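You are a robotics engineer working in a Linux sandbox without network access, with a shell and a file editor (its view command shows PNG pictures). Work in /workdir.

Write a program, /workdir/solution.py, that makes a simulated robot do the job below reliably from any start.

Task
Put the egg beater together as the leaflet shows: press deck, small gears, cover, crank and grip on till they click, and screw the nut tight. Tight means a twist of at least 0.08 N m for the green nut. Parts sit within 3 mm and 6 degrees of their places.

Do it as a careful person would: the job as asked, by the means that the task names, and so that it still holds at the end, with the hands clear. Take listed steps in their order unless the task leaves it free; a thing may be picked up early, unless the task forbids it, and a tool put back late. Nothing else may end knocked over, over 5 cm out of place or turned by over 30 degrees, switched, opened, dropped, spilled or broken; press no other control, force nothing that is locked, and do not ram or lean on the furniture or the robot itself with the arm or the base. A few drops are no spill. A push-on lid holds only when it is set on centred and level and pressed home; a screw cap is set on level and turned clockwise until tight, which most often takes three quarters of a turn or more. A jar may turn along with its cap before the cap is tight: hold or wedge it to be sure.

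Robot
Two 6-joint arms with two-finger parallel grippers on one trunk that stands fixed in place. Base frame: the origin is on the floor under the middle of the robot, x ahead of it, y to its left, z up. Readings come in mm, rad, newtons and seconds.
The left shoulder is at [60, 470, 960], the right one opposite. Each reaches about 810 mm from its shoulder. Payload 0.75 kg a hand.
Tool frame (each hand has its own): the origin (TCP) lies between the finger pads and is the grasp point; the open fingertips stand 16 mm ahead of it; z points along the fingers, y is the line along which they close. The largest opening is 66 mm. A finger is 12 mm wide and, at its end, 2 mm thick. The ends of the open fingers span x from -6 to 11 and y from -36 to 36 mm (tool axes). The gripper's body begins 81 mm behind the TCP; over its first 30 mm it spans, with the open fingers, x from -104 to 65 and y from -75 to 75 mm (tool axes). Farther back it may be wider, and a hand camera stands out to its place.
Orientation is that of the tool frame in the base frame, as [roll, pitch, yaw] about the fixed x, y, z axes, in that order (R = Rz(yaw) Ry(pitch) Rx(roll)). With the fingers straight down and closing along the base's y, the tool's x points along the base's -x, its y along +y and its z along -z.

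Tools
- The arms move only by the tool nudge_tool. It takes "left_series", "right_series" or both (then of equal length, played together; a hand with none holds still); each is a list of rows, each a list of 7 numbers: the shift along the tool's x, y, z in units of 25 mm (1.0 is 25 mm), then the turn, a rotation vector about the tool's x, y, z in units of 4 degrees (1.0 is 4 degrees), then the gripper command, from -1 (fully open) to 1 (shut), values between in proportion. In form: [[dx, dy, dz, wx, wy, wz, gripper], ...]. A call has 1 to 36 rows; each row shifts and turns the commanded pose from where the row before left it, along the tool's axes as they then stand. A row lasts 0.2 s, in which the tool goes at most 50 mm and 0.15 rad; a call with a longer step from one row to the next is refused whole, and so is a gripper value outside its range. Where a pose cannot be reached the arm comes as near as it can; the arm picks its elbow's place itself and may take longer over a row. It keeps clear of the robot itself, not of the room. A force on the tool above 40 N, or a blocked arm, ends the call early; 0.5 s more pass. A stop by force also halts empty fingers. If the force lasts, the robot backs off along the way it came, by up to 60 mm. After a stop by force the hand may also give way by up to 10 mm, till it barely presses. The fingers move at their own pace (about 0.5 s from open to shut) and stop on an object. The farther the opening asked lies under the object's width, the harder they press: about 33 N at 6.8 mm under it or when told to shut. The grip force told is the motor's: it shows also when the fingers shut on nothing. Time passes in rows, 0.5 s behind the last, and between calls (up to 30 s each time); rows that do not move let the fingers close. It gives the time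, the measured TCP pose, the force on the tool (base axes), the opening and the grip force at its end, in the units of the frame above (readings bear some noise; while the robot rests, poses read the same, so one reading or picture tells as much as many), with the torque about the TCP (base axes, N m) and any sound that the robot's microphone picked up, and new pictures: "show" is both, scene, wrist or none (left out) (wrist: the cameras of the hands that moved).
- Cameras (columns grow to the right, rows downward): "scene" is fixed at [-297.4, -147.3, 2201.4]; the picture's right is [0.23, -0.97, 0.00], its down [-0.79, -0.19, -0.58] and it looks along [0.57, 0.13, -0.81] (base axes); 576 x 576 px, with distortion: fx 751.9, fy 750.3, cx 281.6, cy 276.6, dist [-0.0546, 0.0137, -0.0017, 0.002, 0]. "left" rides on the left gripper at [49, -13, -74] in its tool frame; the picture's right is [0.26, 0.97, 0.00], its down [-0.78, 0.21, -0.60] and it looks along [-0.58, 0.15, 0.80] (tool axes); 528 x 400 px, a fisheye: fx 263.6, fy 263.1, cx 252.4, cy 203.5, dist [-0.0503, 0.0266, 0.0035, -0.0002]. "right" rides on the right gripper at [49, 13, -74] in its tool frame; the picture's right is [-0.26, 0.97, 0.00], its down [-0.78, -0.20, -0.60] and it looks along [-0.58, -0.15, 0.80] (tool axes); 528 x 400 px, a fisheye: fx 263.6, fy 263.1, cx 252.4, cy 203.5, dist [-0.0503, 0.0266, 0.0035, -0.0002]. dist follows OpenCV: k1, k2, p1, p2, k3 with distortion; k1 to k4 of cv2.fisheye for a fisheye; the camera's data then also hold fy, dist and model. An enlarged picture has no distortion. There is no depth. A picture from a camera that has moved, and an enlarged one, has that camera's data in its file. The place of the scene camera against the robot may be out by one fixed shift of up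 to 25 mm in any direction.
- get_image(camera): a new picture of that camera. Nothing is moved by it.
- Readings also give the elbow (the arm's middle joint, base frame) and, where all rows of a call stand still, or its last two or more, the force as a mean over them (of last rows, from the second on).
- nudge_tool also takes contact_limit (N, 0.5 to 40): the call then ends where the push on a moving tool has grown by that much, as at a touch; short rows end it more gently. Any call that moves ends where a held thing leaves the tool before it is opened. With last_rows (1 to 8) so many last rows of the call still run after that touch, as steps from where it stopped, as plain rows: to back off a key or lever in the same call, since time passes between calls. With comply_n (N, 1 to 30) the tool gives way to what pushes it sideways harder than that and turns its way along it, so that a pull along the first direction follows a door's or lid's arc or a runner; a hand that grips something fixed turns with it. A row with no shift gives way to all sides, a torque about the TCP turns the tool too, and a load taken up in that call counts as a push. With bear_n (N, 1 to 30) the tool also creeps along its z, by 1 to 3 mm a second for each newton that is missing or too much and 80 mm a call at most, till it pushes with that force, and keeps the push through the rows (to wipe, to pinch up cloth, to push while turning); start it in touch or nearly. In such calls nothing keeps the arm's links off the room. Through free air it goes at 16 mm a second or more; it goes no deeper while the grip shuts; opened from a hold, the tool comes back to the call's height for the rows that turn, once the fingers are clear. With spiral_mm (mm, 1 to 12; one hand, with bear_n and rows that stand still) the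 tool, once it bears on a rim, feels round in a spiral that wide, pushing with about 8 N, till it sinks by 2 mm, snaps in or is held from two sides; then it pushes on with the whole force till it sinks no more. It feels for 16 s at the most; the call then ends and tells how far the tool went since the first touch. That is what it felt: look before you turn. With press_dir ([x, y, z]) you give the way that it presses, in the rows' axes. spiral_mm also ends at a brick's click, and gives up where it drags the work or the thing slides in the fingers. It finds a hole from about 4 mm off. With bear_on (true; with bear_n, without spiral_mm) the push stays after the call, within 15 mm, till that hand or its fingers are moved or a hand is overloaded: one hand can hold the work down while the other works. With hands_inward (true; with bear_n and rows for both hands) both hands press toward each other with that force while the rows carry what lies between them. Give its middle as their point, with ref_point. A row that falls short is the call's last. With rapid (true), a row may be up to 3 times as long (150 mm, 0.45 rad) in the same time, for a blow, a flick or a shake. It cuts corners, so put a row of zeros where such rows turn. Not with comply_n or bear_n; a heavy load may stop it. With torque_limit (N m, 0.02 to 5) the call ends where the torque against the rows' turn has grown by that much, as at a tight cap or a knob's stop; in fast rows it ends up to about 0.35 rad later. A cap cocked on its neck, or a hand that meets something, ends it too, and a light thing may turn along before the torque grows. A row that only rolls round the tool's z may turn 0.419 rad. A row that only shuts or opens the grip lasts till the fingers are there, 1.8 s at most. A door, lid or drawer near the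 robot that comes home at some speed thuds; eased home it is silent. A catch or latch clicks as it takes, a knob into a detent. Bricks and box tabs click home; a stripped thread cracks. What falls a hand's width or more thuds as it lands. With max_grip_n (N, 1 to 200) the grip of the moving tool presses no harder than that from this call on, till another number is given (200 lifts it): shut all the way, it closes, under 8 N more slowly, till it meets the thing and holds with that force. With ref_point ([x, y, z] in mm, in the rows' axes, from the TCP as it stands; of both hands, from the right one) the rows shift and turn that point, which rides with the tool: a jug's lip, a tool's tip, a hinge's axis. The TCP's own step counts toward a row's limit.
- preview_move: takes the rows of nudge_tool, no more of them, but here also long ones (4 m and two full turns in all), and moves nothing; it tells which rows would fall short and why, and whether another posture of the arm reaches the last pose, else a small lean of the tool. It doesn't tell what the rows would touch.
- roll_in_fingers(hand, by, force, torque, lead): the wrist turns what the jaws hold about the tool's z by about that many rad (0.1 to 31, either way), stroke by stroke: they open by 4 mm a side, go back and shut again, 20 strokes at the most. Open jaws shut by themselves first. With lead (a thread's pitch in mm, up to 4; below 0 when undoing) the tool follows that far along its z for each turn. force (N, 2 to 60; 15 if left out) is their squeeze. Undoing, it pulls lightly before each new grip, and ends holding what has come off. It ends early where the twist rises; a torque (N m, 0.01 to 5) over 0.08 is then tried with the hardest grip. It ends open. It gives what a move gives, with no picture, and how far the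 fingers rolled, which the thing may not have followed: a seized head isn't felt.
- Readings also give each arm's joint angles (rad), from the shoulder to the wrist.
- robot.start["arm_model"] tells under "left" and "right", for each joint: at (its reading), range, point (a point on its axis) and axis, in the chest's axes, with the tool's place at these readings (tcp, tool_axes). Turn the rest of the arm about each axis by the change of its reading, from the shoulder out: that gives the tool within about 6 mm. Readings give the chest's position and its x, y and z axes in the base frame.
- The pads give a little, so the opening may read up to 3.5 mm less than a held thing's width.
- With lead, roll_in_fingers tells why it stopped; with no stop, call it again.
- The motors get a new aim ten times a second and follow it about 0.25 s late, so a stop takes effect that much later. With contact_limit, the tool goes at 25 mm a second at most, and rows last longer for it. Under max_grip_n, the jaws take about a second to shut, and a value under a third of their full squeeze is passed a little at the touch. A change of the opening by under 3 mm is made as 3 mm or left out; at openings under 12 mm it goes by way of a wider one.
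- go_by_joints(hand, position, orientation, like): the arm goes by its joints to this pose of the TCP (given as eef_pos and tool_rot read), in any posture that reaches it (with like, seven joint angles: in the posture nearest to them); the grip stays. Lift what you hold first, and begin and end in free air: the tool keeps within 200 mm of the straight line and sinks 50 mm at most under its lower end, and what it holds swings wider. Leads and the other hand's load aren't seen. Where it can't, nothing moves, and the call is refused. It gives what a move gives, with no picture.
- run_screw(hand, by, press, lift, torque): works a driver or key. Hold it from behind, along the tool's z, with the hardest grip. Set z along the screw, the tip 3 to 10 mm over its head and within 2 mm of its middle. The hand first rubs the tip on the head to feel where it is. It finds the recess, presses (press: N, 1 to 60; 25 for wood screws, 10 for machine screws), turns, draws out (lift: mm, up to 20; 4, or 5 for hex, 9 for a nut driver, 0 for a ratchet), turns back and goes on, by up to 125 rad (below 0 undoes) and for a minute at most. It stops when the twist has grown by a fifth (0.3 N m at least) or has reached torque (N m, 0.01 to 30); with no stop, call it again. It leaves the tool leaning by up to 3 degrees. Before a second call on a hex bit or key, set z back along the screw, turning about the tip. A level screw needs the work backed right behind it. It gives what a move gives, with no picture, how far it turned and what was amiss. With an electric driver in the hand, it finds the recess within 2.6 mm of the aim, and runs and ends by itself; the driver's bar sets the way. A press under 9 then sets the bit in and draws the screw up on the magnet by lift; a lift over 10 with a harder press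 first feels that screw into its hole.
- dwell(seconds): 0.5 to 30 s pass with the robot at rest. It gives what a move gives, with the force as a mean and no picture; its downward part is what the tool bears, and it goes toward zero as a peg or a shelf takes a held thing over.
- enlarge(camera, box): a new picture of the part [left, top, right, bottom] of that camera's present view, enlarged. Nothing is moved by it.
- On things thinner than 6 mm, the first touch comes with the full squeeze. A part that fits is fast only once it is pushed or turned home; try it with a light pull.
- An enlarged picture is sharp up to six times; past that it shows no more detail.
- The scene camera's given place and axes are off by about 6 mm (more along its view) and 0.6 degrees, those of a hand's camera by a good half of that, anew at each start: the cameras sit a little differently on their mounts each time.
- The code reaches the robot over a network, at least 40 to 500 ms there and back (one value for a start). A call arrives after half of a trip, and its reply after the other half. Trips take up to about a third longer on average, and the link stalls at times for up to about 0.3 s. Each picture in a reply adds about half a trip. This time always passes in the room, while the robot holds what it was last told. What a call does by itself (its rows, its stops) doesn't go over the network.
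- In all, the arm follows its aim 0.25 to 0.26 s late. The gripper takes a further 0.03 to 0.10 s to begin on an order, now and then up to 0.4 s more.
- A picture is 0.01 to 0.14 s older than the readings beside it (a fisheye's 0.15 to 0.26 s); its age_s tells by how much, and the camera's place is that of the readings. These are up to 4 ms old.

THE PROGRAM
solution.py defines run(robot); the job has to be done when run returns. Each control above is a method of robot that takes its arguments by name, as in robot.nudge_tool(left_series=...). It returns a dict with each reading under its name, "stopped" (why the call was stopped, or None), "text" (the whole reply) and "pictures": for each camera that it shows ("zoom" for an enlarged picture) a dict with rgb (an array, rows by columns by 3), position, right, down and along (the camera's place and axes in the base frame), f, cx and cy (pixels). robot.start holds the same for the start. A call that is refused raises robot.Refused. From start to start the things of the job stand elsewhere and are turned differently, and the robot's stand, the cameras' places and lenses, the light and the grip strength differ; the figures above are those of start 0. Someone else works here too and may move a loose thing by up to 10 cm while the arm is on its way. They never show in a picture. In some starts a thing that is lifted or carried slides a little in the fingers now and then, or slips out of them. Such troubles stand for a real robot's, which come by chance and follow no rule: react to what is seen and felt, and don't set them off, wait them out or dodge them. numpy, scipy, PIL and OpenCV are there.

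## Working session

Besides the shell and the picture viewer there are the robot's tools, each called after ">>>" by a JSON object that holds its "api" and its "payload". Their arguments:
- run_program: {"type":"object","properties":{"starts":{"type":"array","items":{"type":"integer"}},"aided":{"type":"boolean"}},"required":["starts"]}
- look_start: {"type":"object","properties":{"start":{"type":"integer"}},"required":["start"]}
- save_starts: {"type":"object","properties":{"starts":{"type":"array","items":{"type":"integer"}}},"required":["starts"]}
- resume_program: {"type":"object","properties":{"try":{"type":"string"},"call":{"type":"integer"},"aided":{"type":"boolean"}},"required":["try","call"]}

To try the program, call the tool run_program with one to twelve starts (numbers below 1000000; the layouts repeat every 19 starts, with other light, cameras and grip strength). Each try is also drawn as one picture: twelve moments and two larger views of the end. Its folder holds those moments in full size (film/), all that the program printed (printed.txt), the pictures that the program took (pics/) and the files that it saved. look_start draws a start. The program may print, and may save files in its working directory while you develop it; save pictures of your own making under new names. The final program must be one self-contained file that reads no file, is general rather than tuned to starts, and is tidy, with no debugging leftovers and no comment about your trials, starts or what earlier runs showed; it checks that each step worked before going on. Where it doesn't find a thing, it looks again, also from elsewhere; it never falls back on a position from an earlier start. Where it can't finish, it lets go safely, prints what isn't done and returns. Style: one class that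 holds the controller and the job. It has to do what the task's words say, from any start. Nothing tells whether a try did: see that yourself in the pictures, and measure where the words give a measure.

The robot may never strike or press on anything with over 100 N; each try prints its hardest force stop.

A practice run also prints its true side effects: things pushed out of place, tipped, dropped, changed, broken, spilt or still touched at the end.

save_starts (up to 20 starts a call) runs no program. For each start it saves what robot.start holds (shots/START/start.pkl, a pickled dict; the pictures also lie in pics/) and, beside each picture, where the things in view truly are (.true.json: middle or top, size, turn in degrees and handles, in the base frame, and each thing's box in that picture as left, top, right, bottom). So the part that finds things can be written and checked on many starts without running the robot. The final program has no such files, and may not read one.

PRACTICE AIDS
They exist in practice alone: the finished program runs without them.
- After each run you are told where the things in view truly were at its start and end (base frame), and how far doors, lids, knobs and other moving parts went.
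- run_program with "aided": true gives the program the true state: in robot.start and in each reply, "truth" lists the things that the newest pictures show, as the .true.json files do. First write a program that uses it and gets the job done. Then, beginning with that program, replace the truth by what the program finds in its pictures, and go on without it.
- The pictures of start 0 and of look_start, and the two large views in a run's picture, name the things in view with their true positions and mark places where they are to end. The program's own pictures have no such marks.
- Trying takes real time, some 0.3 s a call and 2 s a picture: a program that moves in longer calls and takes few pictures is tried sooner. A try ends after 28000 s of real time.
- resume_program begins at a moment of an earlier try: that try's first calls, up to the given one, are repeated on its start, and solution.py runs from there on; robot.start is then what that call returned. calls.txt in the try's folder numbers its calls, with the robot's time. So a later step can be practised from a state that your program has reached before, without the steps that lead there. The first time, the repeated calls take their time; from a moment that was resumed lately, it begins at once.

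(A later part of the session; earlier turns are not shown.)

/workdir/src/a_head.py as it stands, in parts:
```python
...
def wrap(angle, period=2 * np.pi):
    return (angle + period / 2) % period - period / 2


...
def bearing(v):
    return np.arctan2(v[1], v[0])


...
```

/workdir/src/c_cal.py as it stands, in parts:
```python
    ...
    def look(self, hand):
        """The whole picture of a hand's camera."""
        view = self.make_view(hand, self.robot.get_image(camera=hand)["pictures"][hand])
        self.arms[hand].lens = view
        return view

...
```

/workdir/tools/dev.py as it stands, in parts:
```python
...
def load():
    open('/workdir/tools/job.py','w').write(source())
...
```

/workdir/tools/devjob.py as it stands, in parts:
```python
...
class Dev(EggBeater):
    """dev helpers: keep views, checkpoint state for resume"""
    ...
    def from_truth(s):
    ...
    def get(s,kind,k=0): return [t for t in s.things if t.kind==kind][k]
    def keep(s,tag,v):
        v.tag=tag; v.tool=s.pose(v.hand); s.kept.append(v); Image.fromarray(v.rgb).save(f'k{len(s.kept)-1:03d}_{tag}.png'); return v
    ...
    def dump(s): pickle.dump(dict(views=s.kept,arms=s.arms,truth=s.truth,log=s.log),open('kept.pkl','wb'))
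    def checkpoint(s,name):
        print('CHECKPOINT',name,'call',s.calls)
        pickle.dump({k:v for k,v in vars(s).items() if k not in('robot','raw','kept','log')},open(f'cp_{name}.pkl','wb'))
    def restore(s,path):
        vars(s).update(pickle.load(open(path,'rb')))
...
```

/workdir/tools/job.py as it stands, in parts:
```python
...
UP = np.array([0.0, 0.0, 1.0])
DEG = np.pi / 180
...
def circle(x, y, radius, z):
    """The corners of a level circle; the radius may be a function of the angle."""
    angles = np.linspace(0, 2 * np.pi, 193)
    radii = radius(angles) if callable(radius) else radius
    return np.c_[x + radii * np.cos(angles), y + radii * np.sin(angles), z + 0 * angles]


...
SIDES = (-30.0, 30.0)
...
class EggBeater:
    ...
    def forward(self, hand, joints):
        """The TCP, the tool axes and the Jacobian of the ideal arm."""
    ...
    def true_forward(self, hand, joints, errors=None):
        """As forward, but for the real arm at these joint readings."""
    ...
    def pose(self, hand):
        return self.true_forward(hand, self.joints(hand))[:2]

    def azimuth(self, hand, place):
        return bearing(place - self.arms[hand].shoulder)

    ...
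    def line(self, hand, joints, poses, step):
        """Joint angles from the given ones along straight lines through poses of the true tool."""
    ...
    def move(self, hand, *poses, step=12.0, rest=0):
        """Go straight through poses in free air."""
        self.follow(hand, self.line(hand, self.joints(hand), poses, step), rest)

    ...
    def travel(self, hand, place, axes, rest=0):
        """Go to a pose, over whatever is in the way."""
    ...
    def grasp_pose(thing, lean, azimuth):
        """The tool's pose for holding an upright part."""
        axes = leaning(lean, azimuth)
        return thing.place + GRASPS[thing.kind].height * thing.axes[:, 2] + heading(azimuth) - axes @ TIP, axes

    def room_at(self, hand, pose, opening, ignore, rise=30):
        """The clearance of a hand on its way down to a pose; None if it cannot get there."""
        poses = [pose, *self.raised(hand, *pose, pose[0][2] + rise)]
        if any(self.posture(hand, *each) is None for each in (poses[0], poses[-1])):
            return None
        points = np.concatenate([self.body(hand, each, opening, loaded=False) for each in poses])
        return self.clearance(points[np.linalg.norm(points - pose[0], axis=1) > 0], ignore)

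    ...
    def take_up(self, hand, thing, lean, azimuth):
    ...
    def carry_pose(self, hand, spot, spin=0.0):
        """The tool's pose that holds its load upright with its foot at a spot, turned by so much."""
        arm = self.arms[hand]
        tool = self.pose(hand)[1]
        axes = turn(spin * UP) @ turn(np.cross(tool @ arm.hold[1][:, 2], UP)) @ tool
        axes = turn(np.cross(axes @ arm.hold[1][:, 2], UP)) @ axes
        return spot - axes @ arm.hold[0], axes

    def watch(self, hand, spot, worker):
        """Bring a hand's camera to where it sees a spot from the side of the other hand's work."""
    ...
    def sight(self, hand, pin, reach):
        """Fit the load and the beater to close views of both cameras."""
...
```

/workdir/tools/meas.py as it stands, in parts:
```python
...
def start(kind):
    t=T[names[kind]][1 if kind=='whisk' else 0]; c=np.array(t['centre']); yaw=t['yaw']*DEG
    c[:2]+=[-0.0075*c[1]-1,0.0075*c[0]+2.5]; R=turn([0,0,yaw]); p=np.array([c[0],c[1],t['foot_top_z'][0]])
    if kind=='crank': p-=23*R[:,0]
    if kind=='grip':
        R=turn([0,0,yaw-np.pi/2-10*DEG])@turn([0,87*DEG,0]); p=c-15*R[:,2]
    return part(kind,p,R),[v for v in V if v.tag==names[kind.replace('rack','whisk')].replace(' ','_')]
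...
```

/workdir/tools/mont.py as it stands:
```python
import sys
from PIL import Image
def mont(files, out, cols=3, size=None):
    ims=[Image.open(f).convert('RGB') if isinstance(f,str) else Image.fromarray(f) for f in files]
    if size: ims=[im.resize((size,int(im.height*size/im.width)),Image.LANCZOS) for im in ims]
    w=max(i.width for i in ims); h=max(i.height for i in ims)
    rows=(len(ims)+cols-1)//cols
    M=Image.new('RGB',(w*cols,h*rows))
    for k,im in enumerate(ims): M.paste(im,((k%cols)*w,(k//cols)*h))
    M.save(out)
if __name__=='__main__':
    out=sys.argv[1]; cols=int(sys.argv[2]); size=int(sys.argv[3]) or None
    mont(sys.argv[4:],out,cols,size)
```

```bash
cd /workdir; cat src/c_cal.py src/e_hand.py tools/devjob.py tools/dev.py; cat solution.py
```

```text
    # ---- Pictures and calibration ----

    def make_view(self, hand, picture):
        arm = self.arms[hand]
        if arm.mount is None:
            place, axes = self.read_pose(hand)
            seen = square_up(np.c_[picture["right"], picture["down"], picture["along"]])
            arm.mount = (axes.T @ (picture["position"] - place), axes.T @ seen)
        view = Record(hand=hand, rgb=picture["rgb"], joints=self.joints(hand),
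                      focal=np.array([picture["f"], picture.get("fy", picture["f"])]),
                      centre=np.array([picture["cx"], picture["cy"]]), dist=picture.get("dist"),
                      hands=[(*self.pose(side), self.opening(side)) for side in HANDS])
        view.place, view.axes = self.camera_pose(hand, view.joints)
        return view

    def camera_pose(self, hand, joints, errors=None):
        arm = self.arms[hand]
        errors = arm.errors if errors is None else errors
        tcp, tool, _ = self.true_forward(hand, joints, errors)
        return tcp + tool @ (arm.mount[0] + errors[12:15]), tool @ turn(errors[15:18]) @ arm.mount[1]

    def look(self, hand):
        """The whole picture of a hand's camera."""
        view = self.make_view(hand, self.robot.get_image(camera=hand)["pictures"][hand])
        self.arms[hand].lens = view
        return view

    def zoom(self, hand, points, margin):
        """An enlarged picture of a hand's camera that takes in these points with a margin."""
        lens = Record(**vars(self.arms[hand].lens))
        lens.place, lens.axes = self.camera_pose(hand, self.joints(hand))
        size = np.array(lens.rgb.shape[1::-1])
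        pixels = np.clip(project(lens, points), 0, size)
        margin *= lens.focal[0] / np.linalg.norm(points.mean(0) - lens.place)
        half = np.clip(np.ptp(pixels, axis=0).max() / 2 + margin, 42, 150)
        middle = np.clip((pixels.min(0) + pixels.max(0)) / 2, half, size - half)
        box = np.round(np.r_[middle - half, middle + half]).astype(int).tolist()
        return self.make_view(hand, self.robot.enlarge(camera=hand, box=box)["pictures"]["zoom"])

    @staticmethod
    def grain(view):
        """The worktop's grain as seen from straight above, and where it is plain to see."""
        pixels = project(view, GRID)
        grey = np.log(sample(view.rgb, pixels).astype(np.float32).mean(2) + 10)
        grain = blur(grey, 1.0) - blur(grey, 4.0)
        reach = np.linalg.norm(GRID - view.place, axis=2)
        coarseness = reach ** 2 / (view.place[2] - TOP) / view.focal[0]
        inside = sample(np.ones(view.rgb.shape[:2], np.float32), pixels) > 0.99
        edges = np.abs(blur(grey, 2.0) - blur(grey, 6.0)) > 0.13
        return grain, ~widen(edges | ~inside | (coarseness > 2.8), 5)

    @staticmethod
    def match_grain(first, second, search, half=12):
        """Pairs of cells at which two maps of the grain show the same patch."""
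        room = ~widen(~first[1], 2 * half + 1) & ~widen(~second[1], half)
        border = search + half
        pairs = []
        for cell in np.argwhere(room[border:-border:16, border:-border:16]) * 16 + border:
            i, j = cell
            score = cv2.matchTemplate(second[0][i - border:i + border + 1, j - border:j + border + 1],
                                      first[0][i - half:i + half + 1, j - half:j + half + 1],
                                      cv2.TM_CCOEFF_NORMED)
            a, b = np.unravel_index(score.argmax(), score.shape)
            if score[a, b] > 0.6 and 0 < a < 2 * search and 0 < b < 2 * search:
                peaks = np.array([score[a - 1:a + 2, b], score[a, b - 1:b + 2]])
                fine = (peaks[:, 2] - peaks[:, 0]) / (2 * (peaks @ [-1, 2, -1]) + 1e-9)
                pairs.append([cell, cell + [a - search, b - search] + fine])
        return np.reshape(pairs, (-1, 2, 2))

    def calibrate(self, views):
        """Fit the errors of both arms, so that all views agree about the worktop's grain."""
        for search, spreads in ((50, (30, 15, 8, 4, 2, 1)), (8, (2, 1, 0.5)), (3, (0.5, 0.4))):
            maps = [self.grain(view) for view in views]
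            links = []
            for i, j in zip(*np.triu_indices(len(views), 1)):
                cells = self.match_grain(maps[i], maps[j], search)
                if len(cells) >= 6:
                    points = GRID[0, 0] + np.pad(cells, ((0, 0), (0, 0), (0, 1)))
                    links.append([(k, (points[:, side] - views[k].place) @ views[k].axes)
                                  for side, k in enumerate((i, j))])
            if not links:
                return 0, np.inf
            for spread in spreads:
                misses = self.refine_errors(views, links, spread)
        return int((misses < 1).sum()), float(np.median(misses))

    def refine_errors(self, views, links, spread):
        """One robust least-squares step on the arms' errors and a small slack of each view."""
        count = len(ERROR_SPREAD)
        slack = np.tile([0.25, 0.25, 0.25, 0.04 * DEG, 0.04 * DEG, 0.04 * DEG], len(views))
        chain = np.c_[np.zeros((6 * len(views), 2 * count)), np.diag(slack)]
        for k, view in enumerate(views):
            errors = self.arms[view.hand].errors
            for i, change in enumerate(np.diag(ERROR_SPREAD) * 1e-3):
                place, axes = self.camera_pose(view.hand, view.joints, errors + change)
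                chain[6 * k:6 * k + 6, HANDS.index(view.hand) * count + i] = 1e3 * np.r_[
                    place - view.place, turn_of(axes @ view.axes.T)]
        normal, pull, misses = np.zeros((len(slack),) * 2), np.zeros(len(slack)), []
        for link in links:
            spots, slopes = [], []
            for k, rays in link:
                rays = rays @ views[k].axes.T
                rays = rays * (TOP - views[k].place[2]) / rays[:, 2:]
                slide = np.eye(3)[:2] - rays[:, :2, None] / rays[:, 2:, None] * UP
                spots.append((views[k].place + rays)[:, :2])
                slopes.append(np.concatenate([slide, np.cross(rays[:, None], slide)], 2))
            miss, slope = spots[0] - spots[1], np.concatenate([slopes[0], -slopes[1]], 2)
            misses.append(np.linalg.norm(miss, axis=1))
            weight = 1 / (spread ** 2 + misses[-1] ** 2)
            index = np.concatenate([6 * k + np.arange(6) for k, _ in link])
            normal[np.ix_(index, index)] += np.einsum("n,nai,naj->ij", weight, slope, slope)
            pull[index] += np.einsum("n,nai,na->i", weight, slope, miss)
        now = np.r_[np.concatenate([self.arms[hand].errors / ERROR_SPREAD for hand in HANDS]),
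                    np.zeros(len(slack))]
        step = -np.linalg.solve(chain.T @ normal @ chain + np.eye(len(now)), chain.T @ pull + now)
        for i, hand in enumerate(HANDS):
            self.arms[hand].errors += step[i * count:(i + 1) * count] * ERROR_SPREAD
        for view in views:
            view.place, view.axes = self.camera_pose(view.hand, view.joints)
        return np.concatenate(misses)

    def survey(self):
        """Look at the worktop from many poses and calibrate both arms on the pictures."""
        for hand in HANDS:
            self.synchronise(hand)
        self.park("right")
        views = []
        for hand in HANDS:
            for *place, lean, azimuth, roll in SURVEY[hand]:
                self.travel(hand, np.array(place, float), leaning(lean * DEG, azimuth * DEG, roll * DEG), rest=3)
                views.append(self.look(hand))
            self.park(hand)
        agreed, miss = self.calibrate(views)
        print(f"calibrated on {agreed} patches that agree to {miss:.2f} mm")
        return views


    # ---- Taking and holding ----

    @staticmethod
    def grasp_pose(thing, lean, azimuth):
        """The tool's pose for holding an upright part."""
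        axes = leaning(lean, azimuth)
        return thing.place + GRASPS[thing.kind].height * thing.axes[:, 2] + heading(azimuth) - axes @ TIP, axes

    def room_at(self, hand, pose, opening, ignore, rise=30):
        """The clearance of a hand on its way down to a pose; None if it cannot get there."""
        poses = [pose, *self.raised(hand, *pose, pose[0][2] + rise)]
        if any(self.posture(hand, *each) is None for each in (poses[0], poses[-1])):
            return None
        points = np.concatenate([self.body(hand, each, opening, loaded=False) for each in poses])
        return self.clearance(points[np.linalg.norm(points - pose[0], axis=1) > 0], ignore)

    def locate(self, thing, views, reach=5):
        """Fit a part that stands free to close views; the share of its edges that was found."""
        period = SHAPES[thing.kind].period
        search(views, [thing], self.things, (reach, reach, 0))
        if period:
            search(views, [thing], self.things, (1.2, 1.2, 0.8), yaws(min(period, 0.3), min(period / 8, 0.03)))
        tilt = 0.015 if thing.kind == "whisk" else 0
        found = fit(views, [([thing], thing.place.copy(), [2, 2, 0.3, tilt, tilt, 0.05])], self.things)
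        self.show("locate", views, [thing], found)
        return found[..., 0].sum() / max(found[..., 1].sum(), 1)

    def take_up(self, hand, thing, lean, azimuth):
        arm, grasp = self.arms[hand], GRASPS[thing.kind]
        place, axes = self.grasp_pose(thing, lean, azimuth)
        self.set_grip(hand, grasp.width + 16)
        self.travel(hand, *self.raised(hand, place, axes, place[2] + 30)[-1])
        self.locate(thing, [self.zoom(hand, part_points(thing), 8)])
        place, axes = self.grasp_pose(thing, lean, azimuth)
        self.move(hand, (place + 6 * UP, axes))
        self.settle(hand, place, axes, 0.6)
        width = self.set_grip(hand, 0)
        print(f"took the {thing.kind}: {width:.1f} wide")
        tcp, tool = self.pose(hand)
        arm.load, arm.hold = thing, ((thing.place - tcp) @ tool, tool.T @ thing.axes)
        arm.hold[0][1] -= (arm.hold[0] + grasp.height * arm.hold[1][:, 2])[1]
        self.move(hand, *self.raised(hand, tcp, tool, tcp[2] + 22), step=6)

    def let_go(self, hand, margin=10):
        arm = self.arms[hand]
        width, arm.load = GRASPS[arm.load.kind].width, None
        self.set_grip(hand, width + margin)

    # ---- Setting on ----

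    def carry_pose(self, hand, spot, spin=0.0):
        """The tool's pose that holds its load upright with its foot at a spot, turned by so much."""
        arm = self.arms[hand]
        tool = self.pose(hand)[1]
        axes = turn(spin * UP) @ turn(np.cross(tool @ arm.hold[1][:, 2], UP)) @ tool
        axes = turn(np.cross(axes @ arm.hold[1][:, 2], UP)) @ axes
        return spot - axes @ arm.hold[0], axes

    def watch(self, hand, spot, worker):
        """Bring a hand's camera to where it sees a spot from the side of the other hand's work."""
        busy = cKDTree(np.concatenate([self.body(OTHER[hand], (worker[0] + rise * UP, worker[1]))
                                       for rise in (-25, 0, 25)]))
        facing = bearing(worker[1][:, 2])
        best = -np.inf, None
        for azimuth in self.azimuth(hand, spot) + np.arange(-40, 41, 10) * DEG:
            for down in np.array([12, 22, 32]) * DEG:
                for distance in (150, 180, 210, 250, 300):
                    axes = leaning(70 * DEG - down, azimuth)
                    place = (spot - distance * (np.cos(down) * heading(azimuth) - np.sin(down) * UP)
                             - axes @ self.arms[hand].mount[0])
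                    merit = (abs(np.sin(azimuth - facing)) - distance / 300 - abs(down - 22 * DEG))
                    if merit > best[0] and self.posture(hand, place, axes) is not None:
                        points = self.body(hand, (place, axes), 66)
                        if min(self.clearance(points), busy.query(points)[0].min() - 10) > 24:
                            best = merit, (place, axes)
        if best[1] is None:
            raise Trouble(f"the {hand} camera cannot be brought near")
        self.travel(hand, *best[1])

    def sight(self, hand, pin, reach):
        """Fit the load and the beater to close views of both cameras."""
        arm = self.arms[hand]
        load = arm.load
        span = np.r_[part_points(load), pin + 12 * np.r_[np.eye(3), -np.eye(3)]]
        views = [self.zoom(side, span, 2) for side in (hand, OTHER[hand])]
        period = SHAPES[load.kind].period
        search(views, self.built, self.things, (reach, reach, 1))
        search(views, [load], self.things, (reach, reach, reach))
        if 0 < period < 1:
            search(views, [load], self.things, (0.8, 0.8, 0.8), yaws(period, period / 8))
        tcp, tool = self.pose(hand)
        groups = [([load], tcp + tool @ TIP, [1.5, 1.5, 1.5, 0.03, 0.03, 0.03]),
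                  (self.built, self.built[0].place.copy(), [2, 2, 0.7, 0.002, 0.002, 0.02])]
        found = fit(views, groups, self.things)
        arm.hold = (load.place - tcp) @ tool, tool.T @ load.axes
        self.show("sight", views, [load, *self.built], found)

    def sink(self, hand, place, axes, force, step=2.0):
        """Go straight down to a pose, pushing with up to this force; how far above it the hand stays."""
        arm = self.arms[hand]
        push, heard = 0.0, len(self.sounds)
        height = self.pose(hand)[0][2]
        while height - place[2] > 0.4 and len(self.sounds) == heard:
            now = self.joints(hand)
            goal = np.r_[place[:2], max(height - (1.0 if push else step), place[2] - 0.5)]
            joints = self.line(hand, now, [(goal, axes)], 99)[-1]
            bend = -push * self.forward(hand, now)[2][2] / STIFFNESS
            self.send(hand, [joints - np.where(joints > now, arm.play[1], arm.play[0]) + bend])
            before, height = height, self.pose(hand)[0][2]
            self.trace("sink", hand, place, axes, push)
            if before - height < 0.4:
                if push >= force:
                    break
                push = min(force, push + max(1.5, 0.4 * push))
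            elif before - height > 1.5:
                push = 0.0
        return height - place[2]

    def show(self, *_):
        pass

    def trace(self, *_):
        pass
from dev import *; from job import *
from PIL import Image
import copy,traceback
NAMES=dict(drive='drive gear',gear='small gear',grip='crank grip',nut='green nut',cover='gear cover',crank='crank arm',deck='gear deck',whisk='beater whisk',jar='beating jar',rack='whisk rack')
class Dev(EggBeater):
    """dev helpers: keep views, checkpoint state for resume"""
    def __init__(s,robot):
        s.calls=0; s.kept=[]; s.raw=robot; s.log=[]; s.nshow=0; outer=s
        class W:
            start=robot.start; Refused=getattr(robot,'Refused',Exception)
            def __getattr__(w,n):
                def f(**k):
                    outer.calls+=1; r=getattr(robot,n)(**k)
                    if 'truth' in r: outer.note_truth(r['truth'])
                    return r
                return f
        s.truth={}
        if 'arm_model' in robot.start: super().__init__(W())
        else: s.robot=W()
        if 'truth' in robot.start: s.note_truth(robot.start['truth'])
    def note_truth(s,T):
        for n in {t['name'] for t in T}:
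            new=[t for t in T if t['name']==n]
            if n in('small gear','beater whisk') and len(new)==1 and len(s.truth.get(n,[]))==2:
                old=s.truth[n]; k=int(np.argmin([np.linalg.norm(np.subtract(o['centre'],new[0]['centre'])) for o in old])); old[k]=new[0]
            else: s.truth[n]=new
    def take(s,r):
        n=len(s.sounds); super().take(r)
        for x in s.sounds[n:]: print('   SOUND',s.calls,x)
        if r['stopped']: print('   STOPPED',s.calls,r['stopped'])
        for h in HANDS:
            a=s.arms[h]
            if a.command is not None: s.log.append((s.calls,h,s.joints(h),a.command.copy(),np.r_[r[h+'_wrist_force'],r[h+'_wrist_torque']]))
    def from_truth(s):
        s.things=[]
        for kind,n in NAMES.items():
            for t in s.truth[n]:
                c=np.array(t['centre']); yaw=t['yaw']*DEG; c[:2]+=[-0.0075*c[1]+3,0.0075*c[0]+1]
                R=turn([0,0,yaw]); p=np.array([c[0],c[1],t['foot_top_z'][0]])
                if kind=='crank': p-=23*R[:,0]
                if kind=='grip': R=turn([0,0,yaw-100*DEG])@turn([0,87*DEG,0]); p=c-15*R[:,2]
                s.things.append(part(kind,p,R))
        s.built=s.things[:0]+[s.get('jar')]; d=s.get('deck').place
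        s.area=Record(back=max(t.place[0]+SHAPES[t.kind].bulk[-1][1] for t in s.things)+10,left=d[1]+.4*d[0]+140)
    def get(s,kind,k=0): return [t for t in s.things if t.kind==kind][k]
    def keep(s,tag,v):
        v.tag=tag; v.tool=s.pose(v.hand); s.kept.append(v); Image.fromarray(v.rgb).save(f'k{len(s.kept)-1:03d}_{tag}.png'); return v
    def show(s,tag,views,things,found):
        name=f's{s.nshow:03d}_{tag}_{things[0].kind}'; s.nshow+=1
        print(f'  [{s.calls}]',name,things[0].place,'tilt',things[0].axes[:2,2]/DEG,'yaw',round(bearing(things[0].axes[:,0])/DEG,1),'found',np.asarray(found).astype(int).tolist())
        mont([overlay(v,things,s.things,k=1.5) for v in views],name+'.jpg',len(views))
        pickle.dump(dict(views=[Record(**{k:x for k,x in vars(v).items() if k!='gradients'}) for v in views],things=s.things,shown=things,built=s.built,arms=s.arms),open(name+'.pkl','wb'))
    def trace(s,tag,hand,place,axes,push=0):
        a=s.arms[hand]; pt=a.hold[0] if a.load is not None else np.zeros(3); d,w=s.miss(hand,place,axes,pt)
        print(f'    {tag} [{s.calls}] off',-d,'rot',-w/DEG,'push %.1f'%push,'F',np.array(s.reading[hand+'_wrist_force']),'w',s.opening(hand))
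    def dump(s): pickle.dump(dict(views=s.kept,arms=s.arms,truth=s.truth,log=s.log),open('kept.pkl','wb'))
    def checkpoint(s,name):
        print('CHECKPOINT',name,'call',s.calls)
        pickle.dump({k:v for k,v in vars(s).items() if k not in('robot','raw','kept','log')},open(f'cp_{name}.pkl','wb'))
    def restore(s,path):
        vars(s).update(pickle.load(open(path,'rb')))
def ball(c,r): return np.asarray(c,float)+r*np.r_[np.eye(3),-np.eye(3)]
def overlay(v,things,scene=None,k=2,flip=True):
    im=cv2.resize(v.rgb,None,fx=k,fy=k,interpolation=cv2.INTER_CUBIC)
    for i,t in enumerate(things):
        pts,px,n=visible_edges(v,t,scene or things)
        for p in px: cv2.circle(im,tuple(int(x) for x in np.round(((p+.5)*k-.5)*8)),7,(0,255,255) if i==0 else (255,0,255),-1,cv2.LINE_AA,3)
    return np.ascontiguousarray(im[::-1,::-1]) if flip and v.hand!='scene' else im
from mont import mont
import sys,glob,pickle,time,os
import numpy as np
np.set_printoptions(precision=2,suppress=True,linewidth=200)
def source():
    return ''.join(open(f).read() for f in sorted(glob.glob('/workdir/src/*.py')))
def load():
    open('/workdir/tools/job.py','w').write(source())
if __name__=='__main__':
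    load()
    if len(sys.argv)>1:
        open('/workdir/solution.py','w').write(source()+'\n\n'+open(sys.argv[1]).read())
import sys; sys.path.insert(0,'/workdir/tools')
from devjob import *
def run(robot):
    j=Dev(robot)
    try:
        V=j.survey()
        for v in V: j.keep('survey',v)
        j.checkpoint('cal')
    finally: j.dump()
```

```bash
cd /workdir; python3 tools/dev.py; cat > solution.py <<'E'
import sys; sys.path.insert(0,'/workdir/tools')
from devjob import *
def run(robot):
    j=Dev(robot); j.restore('/workdir/runs/008_start0/cp_cal.pkl'); j.from_truth()
    try:
        for t in j.things: print(t.kind,t.place,round(bearing(t.axes[:,0])/DEG))
        h='left'; w=j.get('whisk',0); jar=j.get('jar')
        j.look('left'); j.look('right')
        az=j.azimuth(h,w.place)
        for lean in (35,45,55): print(lean,j.room_at(h,j.grasp_pose(w,lean*DEG,az),22,[w]))
        j.take_up(h,w,45*DEG,az)
        pins=[jar.place+x*jar.axes[:,0] for x in SIDES]
        pin=max(pins,key=lambda p:np.linalg.norm(p-j.arms[h].shoulder))
        spin=wrap(j.azimuth(h,pin)-az)
        hover=j.carry_pose(h,pin+30*UP,spin)
        j.travel(h,*j.carry_pose(h,pin+105*UP,spin))
        j.watch('right',pin+60*UP,hover)
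        j.keep('w',j.look('right')); j.keep('w',j.look('left'))
        j.move(h,j.carry_pose(h,pin+45*UP))
        j.sight(h,pin+23*UP,4)
        j.keep('w',j.look('right')); j.keep('w',j.look('left'))
        j.checkpoint('a')
    except Exception: traceback.print_exc(file=sys.stdout)
    finally: j.dump()
E
```

```text
(no output)
```

>>> {"api": "resume_program", "payload": {"try": "008_start0", "call": 31, "aided": true}}

```text
start 0: the program ran to its end; ended at 70 s after 12 calls; force stops 0; side effects: eb whisk0 is still touched; picture: runs/009_start0/film.png
truly, at the start (base frame, mm): beating jar middle [547.0, 24.0, 946.0], turned 88.0 degrees; beater whisk middle [410.0, 231.0, 968.0], turned -108.0 degrees; beater whisk middle [387.0, 159.0, 968.0], turned -108.0 degrees; drive gear middle [561.0, -337.0, 923.0], turned -117.0 degrees; gear deck middle [546.0, 201.0, 936.0], turned -73.0 degrees; small gear middle [403.0, -264.0, 909.0], turned 11.0 degrees; small gear middle [468.0, -128.0, 909.0], turned -37.0 degrees; gear cover middle [568.0, -190.0, 916.0], turned -111.0 degrees; crank arm middle [406.0, 19.0, 913.0], turned -123.0 degrees; crank grip middle [499.0, -287.0, 910.0], turned -55.0 degrees; green nut middle [393.0, -164.0, 908.0], turned -50.0 degrees; whisk rack middle [398.0, 195.0, 914.0], turned -108.0 degrees; oven mode dial middle [319.0, -30.0, 796.0], turned to 0.0 degrees (shut 0.0, open 270.0); leaflet middle [592.0, 474.0, 1033.0], turned -22.0 degrees; oven temperature dial middle [319.0, -370.0, 796.0], turned to 0.0 degrees (shut 0.0, open 260.0)
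truly, at the end (base frame, mm): beating jar middle [547.0, 24.0, 946.0], turned 88.0 degrees; beater whisk middle [410.0, 232.0, 989.0], turned -107.0 degrees; beater whisk middle [387.0, 159.0, 968.0], turned -107.0 degrees; drive gear middle [561.0, -337.0, 923.0], turned -117.0 degrees; gear deck middle [546.0, 201.0, 936.0], turned -73.0 degrees; small gear middle [403.0, -264.0, 909.0], turned 11.0 degrees; small gear middle [468.0, -128.0, 909.0], turned -37.0 degrees; gear cover middle [568.0, -190.0, 916.0], turned -111.0 degrees; crank arm middle [406.0, 19.0, 913.0], turned -123.0 degrees; crank grip middle [499.0, -287.0, 910.0], turned -55.0 degrees; green nut middle [393.0, -164.0, 908.0], turned -50.0 degrees; whisk rack middle [398.0, 196.0, 914.0], turned -107.0 degrees; leaflet middle [592.0, 474.0, 1033.0], turned -22.0 degrees; oven temperature dial middle [319.0, -370.0, 796.0], turned to 0.0 degrees (shut 0.0, open 260.0); oven mode dial middle [319.0, -30.0, 796.0], turned to 0.0 degrees (shut 0.0, open 270.0); front left burner cap middle [775.0, 140.0, 924.0], turned -90.0 degrees
truly, parts that move: oven mode dial turns from 0 (shut) to 270 (open) degrees: 0 at the start, 0 to 0 on the way, 0 at the end; oven temperature dial turns from 0 (shut) to 260 (open) degrees: 0 at the start, 0 to 0 on the way, 0 at the end; back left burner knob turns from 0 (shut) to 180 (open) degrees: 0 at the start, 0 to 0 on the way, 0 at the end
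drive [ 566.53 -331.79  900.  ] -117
gear [ 407.98 -259.98  900.  ] 11
gear [ 471.96 -123.49  900.  ] -37
grip [ 517.73 -275.93  909.21] -155
nut [ 397.23 -160.05  900.  ] -50
cover [ 572.42 -184.74  900.  ] -111
crank [421.38  42.33 900.  ] -123
deck [547.49 206.09 900.  ] -73
whisk [411.27 235.07 914.  ] -108
whisk [388.81 162.9  914.  ] -108
jar [549.82  29.1  900.  ] 88
rack [399.54 198.99 900.  ] -108
35 42.599122997928305
45 42.599122997928276
55 None
  [37] s000_locate_whisk [411.56 236.76 914.1 ] tilt [-0.06 -0.13] yaw -108.0 found [[[117, 161]]]
took the whisk: 4.8 wide
Traceback (most recent call last):
  File "solution.py", line 16, in run
    j.travel(h,*j.carry_pose(h,pin+105*UP,spin))
    ~~~~~~~~^^^^^^^^^^^^^^^^^^^^^^^^^^^^^^^^^^^^
  File "/workdir/tools/job.py", line 769, in travel
    room, paths = self.route(hand, place, axes)
                  ~~~~~~~~~~^^^^^^^^^^^^^^^^^^^
  File "/workdir/tools/job.py", line 744, in route
    raise Trouble(f"the {hand} hand cannot reach {np.round(place)}")
job.Trouble: the left hand cannot reach [ 546.    2. 1105.]
```

View /workdir/runs/009_start0/s000_locate_whisk.jpg

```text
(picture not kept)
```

```bash
cd /workdir; sed -i 's/j.take_up(h,w,45\*DEG,az)/j.take_up(h,w,50*DEG,az)/; s/for t in j.things: print.*$/pass/' solution.py; cat runs/009_start0/calls.txt | tail -14
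```

```text
30 51.5 s get_image
31 54.9 s nudge_tool
32 55.2 s get_image
33 55.7 s get_image
34 57.2 s nudge_tool
35 60.5 s nudge_tool
36 61.7 s nudge_tool
37 62.0 s enlarge
38 63.7 s nudge_tool
39 64.7 s nudge_tool
40 65.7 s nudge_tool
41 66.6 s nudge_tool
42 68.0 s nudge_tool
43 69.6 s nudge_tool
```

>>> {"api": "resume_program", "payload": {"try": "008_start0", "call": 31, "aided": true}}

```text
start 0: the program ran to its end; ended at 85 s after 21 calls; force stops 0; side effects: eb whisk0 is still touched; picture: runs/010_start0/film.png
truly, at the start (base frame, mm): beating jar middle [547.0, 24.0, 946.0], turned 88.0 degrees; beater whisk middle [410.0, 231.0, 968.0], turned -108.0 degrees; beater whisk middle [387.0, 159.0, 968.0], turned -108.0 degrees; drive gear middle [561.0, -337.0, 923.0], turned -117.0 degrees; gear deck middle [546.0, 201.0, 936.0], turned -73.0 degrees; small gear middle [403.0, -264.0, 909.0], turned 11.0 degrees; small gear middle [468.0, -128.0, 909.0], turned -37.0 degrees; gear cover middle [568.0, -190.0, 916.0], turned -111.0 degrees; crank arm middle [406.0, 19.0, 913.0], turned -123.0 degrees; crank grip middle [499.0, -287.0, 910.0], turned -55.0 degrees; green nut middle [393.0, -164.0, 908.0], turned -50.0 degrees; whisk rack middle [398.0, 195.0, 914.0], turned -108.0 degrees; oven mode dial middle [319.0, -30.0, 796.0], turned to 0.0 degrees (shut 0.0, open 270.0); leaflet middle [592.0, 474.0, 1033.0], turned -22.0 degrees; oven temperature dial middle [319.0, -370.0, 796.0], turned to 0.0 degrees (shut 0.0, open 260.0)
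truly, at the end (base frame, mm): beating jar middle [547.0, 24.0, 946.0], turned 88.0 degrees; beater whisk middle [545.0, -7.0, 989.0], turned -118.0 degrees; beater whisk middle [387.0, 159.0, 968.0], turned -107.0 degrees; drive gear middle [561.0, -337.0, 923.0], turned -117.0 degrees; gear deck middle [546.0, 201.0, 936.0], turned -73.0 degrees; small gear middle [403.0, -264.0, 909.0], turned 11.0 degrees; small gear middle [468.0, -128.0, 909.0], turned -37.0 degrees; gear cover middle [568.0, -190.0, 916.0], turned -111.0 degrees; crank arm middle [406.0, 19.0, 913.0], turned -123.0 degrees; crank grip middle [499.0, -287.0, 910.0], turned -55.0 degrees; green nut middle [393.0, -164.0, 908.0], turned -50.0 degrees; front middle burner cap middle [775.0, -150.0, 924.0], turned -90.0 degrees; whisk rack middle [398.0, 196.0, 914.0], turned -107.0 degrees; front middle burner crown middle [775.0, -150.0, 915.0], turned -90.0 degrees; front left burner cap middle [775.0, 140.0, 924.0], turned -90.0 degrees; front left burner crown middle [775.0, 140.0, 915.0], turned -90.0 degrees
truly, parts that move: oven mode dial turns from 0 (shut) to 270 (open) degrees: 0 at the start, 0 to 0 on the way, 0 at the end; oven temperature dial turns from 0 (shut) to 260 (open) degrees: 0 at the start, 0 to 0 on the way, 0 at the end
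35 42.599122997928305
45 42.599122997928276
55 None
  [37] s000_locate_whisk [412.05 236.19 914.14] tilt [-0.01  0.  ] yaw -108.0 found [[[96, 130]]]
took the whisk: 4.8 wide
  [50] s001_sight_whisk [547.5    0.4  934.95] tilt [ 0.6  -0.81] yaw -118.5 found [[[118, 149], [87, 159]], [[188, 383], [421, 824]]]
CHECKPOINT a call 52
```

```bash
cd /workdir/runs/010_start0; ls; python3 ../../tools/mont.py m.jpg 2 700 k002_w.png k003_w.png
```

```text
calls.txt
cp_a.pkl
film
film.png
k000_w.png
k001_w.png
k002_w.png
k003_w.png
kept.pkl
pics
printed.txt
s000_locate_whisk.jpg
s000_locate_whisk.pkl
s001_sight_whisk.jpg
s001_sight_whisk.pkl
solution.py
```

View /workdir/runs/010_start0/s001_sight_whisk.jpg

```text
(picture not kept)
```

```bash
cd /workdir; cat > /tmp/a.py <<'E'
import sys; sys.path.insert(0,'/workdir/tools')
from devjob import *
j=Dev.__new__(Dev); j.restore('/workdir/runs/010_start0/cp_a.pkl')
a=j.arms['left']; print(a.hold, j.pose('left'), j.get('jar').place, bearing(j.get('jar').axes[:,0])/DEG)
tcp,tool=j.pose('left'); print('tip',tcp+tool@TIP, a.load.place)
K=pickle.load(open('/workdir/runs/010_start0/kept.pkl','rb'))
for c,h,q,cmd,w in K['log']:
    if h=='left': p,R,_=j.true_forward(h,q); print(c,p+R@TIP,(q-cmd)/DEG,w)
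E
python3 /tmp/a.py
```

```text
(array([72.72,  0.39, 65.3 ]), array([[-0.17, -0.61, -0.77],
       [-0.96,  0.27, -0.  ],
       [ 0.21,  0.74, -0.64]])) (array([ 545.46,    1.51, 1032.66]), array([[-0.47,  0.7 ,  0.55],
       [ 0.45,  0.72, -0.53],
       [-0.76,  0.  , -0.65]])) [550.92  31.34 900.59] 87.68531680246348
tip [ 549.96   -2.81 1016.12] [547.5    0.4  934.95]
34 [ 248.42  346.91 1155.66] [ 0.01  0.62  0.65 -0.03 -0.37 -0.06] [ 1.3  -0.4  -0.2  -0.13 -0.1  -0.02]
35 [ 412.26  233.45 1051.57] [ 0.17  0.1  -0.15 -0.19  0.54  0.05] [-0.7   0.2   3.1   0.06  0.13 -0.02]
36 [ 413.58  236.2  1027.48] [-0.19 -0.01 -0.22  0.45  0.57 -0.32] [ 0.5  -0.3   3.2   0.05  0.1  -0.02]
38 [ 413.34  234.48 1002.4 ] [-0.09  0.16 -0.3   0.55  0.41 -1.02] [ 0.6  -0.4   2.5   0.07  0.1  -0.03]
39 [413.06 236.12 996.9 ] [-0.1   0.05 -0.4  -0.12  0.76  0.23] [0.7  0.3  3.5  0.03 0.14 0.  ]
40 [413.44 235.48 995.95] [-0.04  0.16 -0.09 -0.21 -0.06  0.32] [ 1.1  -0.1   5.5   0.1   0.23 -0.03]
41 [ 412.99  236.26 1015.64] [-0.15  1.82  0.96  0.16 -0.04 -0.31] [ 0.1  -0.4  -4.3  -0.09 -0.1   0.02]
42 [ 413.5   236.2  1115.73] [-0.21  1.83  0.92  0.15 -0.23 -0.13] [ 0.   -0.7  -3.4  -0.09 -0.08 -0.01]
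43 [ 546.79    1.9  1111.01] [-0.17  0.54  0.56  0.11  0.51  0.01] [-8.2   7.8  -6.   -0.07 -0.14  0.06]
44 [ 552.37   -3.55 1070.82] [-0.15  3.07  0.13 -0.07  0.25  0.04] [10.2  -9.4   3.9   0.08  0.09 -0.01]
45 [ 551.54   -3.27 1071.32] [-0.12  2.76  0.6  -0.06  0.05 -0.  ] [ 7.1  -7.2   3.1   0.05  0.1  -0.04]
48 [ 549.96   -2.81 1016.12] [-0.09  3.08  0.15  0.03  0.32 -0.23] [ 9.3  -7.5   1.4   0.08  0.1  -0.02]
```

View /workdir/runs/010_start0/m.jpg

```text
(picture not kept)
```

```bash
cd /workdir; cat > /tmp/a.py <<'E'
import sys; sys.path.insert(0,'/workdir/tools')
from devjob import *
j=Dev.__new__(Dev)
rows=[]
for n in range(10):
    j.restore(f'/workdir/runs/008_start{n}/cp_cal.pkl')
    K=pickle.load(open(f'/workdir/runs/008_start{n}/kept.pkl','rb'))
    if n==0: print(K.keys())
    L=K.get('log',[])
    if n==0: L=L+pickle.load(open('/workdir/runs/010_start0/kept.pkl','rb'))['log']
    last={}
    for c,h,q,cmd,w in L:
        if h in last and np.abs(cmd-last[h][1]).max()>1e-6:
            J=j.forward(h,q)[2]
            rows.append((n,h,c,q,q-cmd,q-last[h][0],-J[2],w))
        last[h]=(q,cmd)
print(len(rows))
import cv2
im=np.full((900,1500,3),255,np.uint8)
for k,i in enumerate(range(6)):
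    ox,oy=(k%3)*500,(k//3)*450
    cv2.line(im,(ox,oy+340),(ox+490,oy+340),(0,0,0)); cv2.line(im,(ox+120,oy),(ox+120,oy+440),(0,0,0))
    for g in (-1,1,2,3): cv2.line(im,(ox,oy+340-100*g),(ox+490,oy+340-100*g),(200,200,200))
    for n,h,c,q,lag,d,arm,w in rows:
        if abs(d[i])>1*DEG: cv2.circle(im,(int(ox+120+arm[i]/2),int(oy+340-lag[i]/DEG*100)),3,(255,0,0) if d[i]>0 else (0,0,255),-1)
cv2.imwrite('/tmp/p.png',im)
E
python3 /tmp/a.py
```

```text
dict_keys(['views', 'arms', 'truth', 'log'])
160
```

View /tmp/p.png

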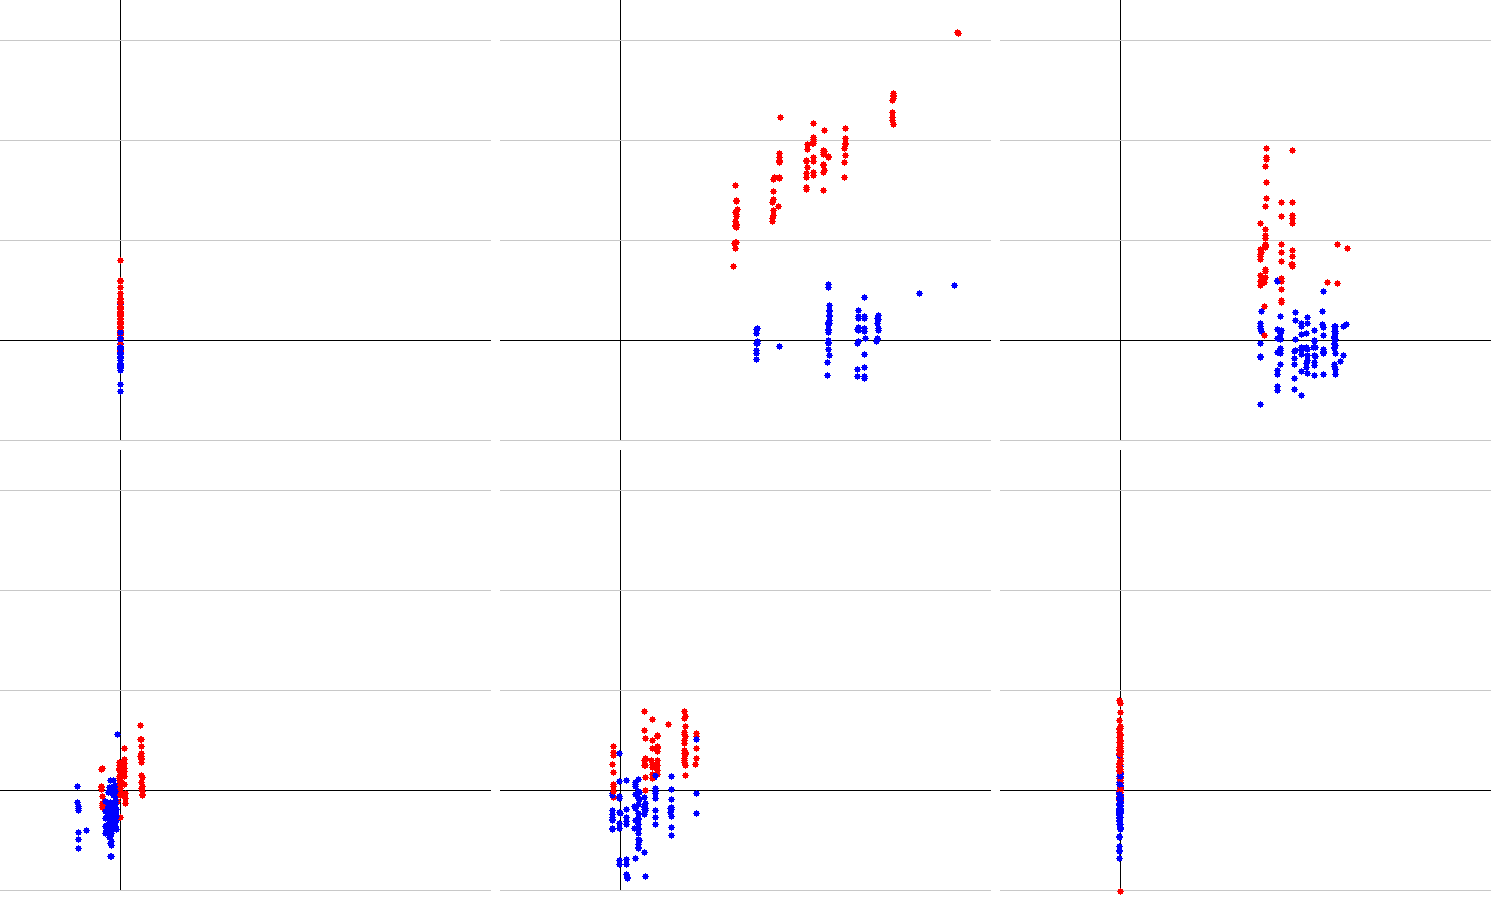

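```bash
cd /workdir; cat >> /tmp/a.py <<'E'
for i in range(6):
    for sgn in (-1,1):
        D=np.array([(arm[i],lag[i]/DEG) for n,h,c,q,lag,d,arm,w in rows if sgn*d[i]>1*DEG])
        A=np.c_[np.ones(len(D)),D[:,0]/1000]; co=np.linalg.lstsq(A,D[:,1],rcond=None)[0]; print(i,sgn,len(D),co,np.median(D[:,1]),np.std(D[:,1]-A@co))
E
python3 /tmp/a.py; python3 - <<'E'
import pickle
s=pickle.load(open('/workdir/shots/0/start.pkl','rb')); print(s.keys()); print({k:v for k,v in s['pictures']['left'].items() if k!='rgb'})
E
```

```text
dict_keys(['views', 'arms', 'truth', 'log'])
160
0 -1 77 [0.21 0.  ] 0.18732934173360283 0.1782521970458258
0 1 51 [-0.13  0.  ] -0.12916842765218267 0.1378147792592385
1 -1 93 [0.32 3.74] 1.7770054973395104 0.19080066200420495
1 1 66 [-0.23  0.71] 0.10043732197639971 0.20601893805841717
2 -1 55 [ 1.09 -0.48] 0.8795716783691899 0.40779772409738135
2 1 104 [-0.1   0.09] -0.07901779464948958 0.2164173522040227
3 -1 71 [0.09 3.4 ] 0.08037120738563565 0.158841107461098
3 1 82 [-0.19  1.75] -0.2223544507751514 0.19132314661646127
4 -1 66 [0.22 1.78] 0.3572587358262337 0.17566743467023954
4 1 93 [-0.31  1.81] -0.22747906318602346 0.25616655883152684
5 -1 71 [    0.26 -1502.12] 0.2574305641654152 0.29857726724764894
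5 1 84 [  -0.14 4503.06] -0.13065753423244925 0.19358920502442892
dict_keys(['stopped', 'text', 'clock', 'left_eef_pos', 'left_tool_rot', 'left_wrist_force', 'left_wrist_torque', 'left_grip_width', 'left_grasp_force', 'left_joint angles', 'left_elbow', 'right_eef_pos', 'right_tool_rot', 'right_wrist_force', 'right_wrist_torque', 'right_grip_width', 'right_grasp_force', 'right_joint angles', 'right_elbow', 'chest position', 'chest axes', 'pictures', 'arm_model'])
{'position': array([ 255.1,  169. , 1214.7]), 'right': array([-0.2545,  0.967 ,  0.0097]), 'down': array([0.7805, 0.1994, 0.5926]), 'along': array([ 0.5711,  0.1585, -0.8054]), 'f': 263.6, 'cx': 252.4, 'cy': 203.5, 'fy': 263.1, 'dist': array([-0.0503,  0.0266,  0.0035, -0.0002]), 'model': 'fisheye', 'age_s': 0.237}
```

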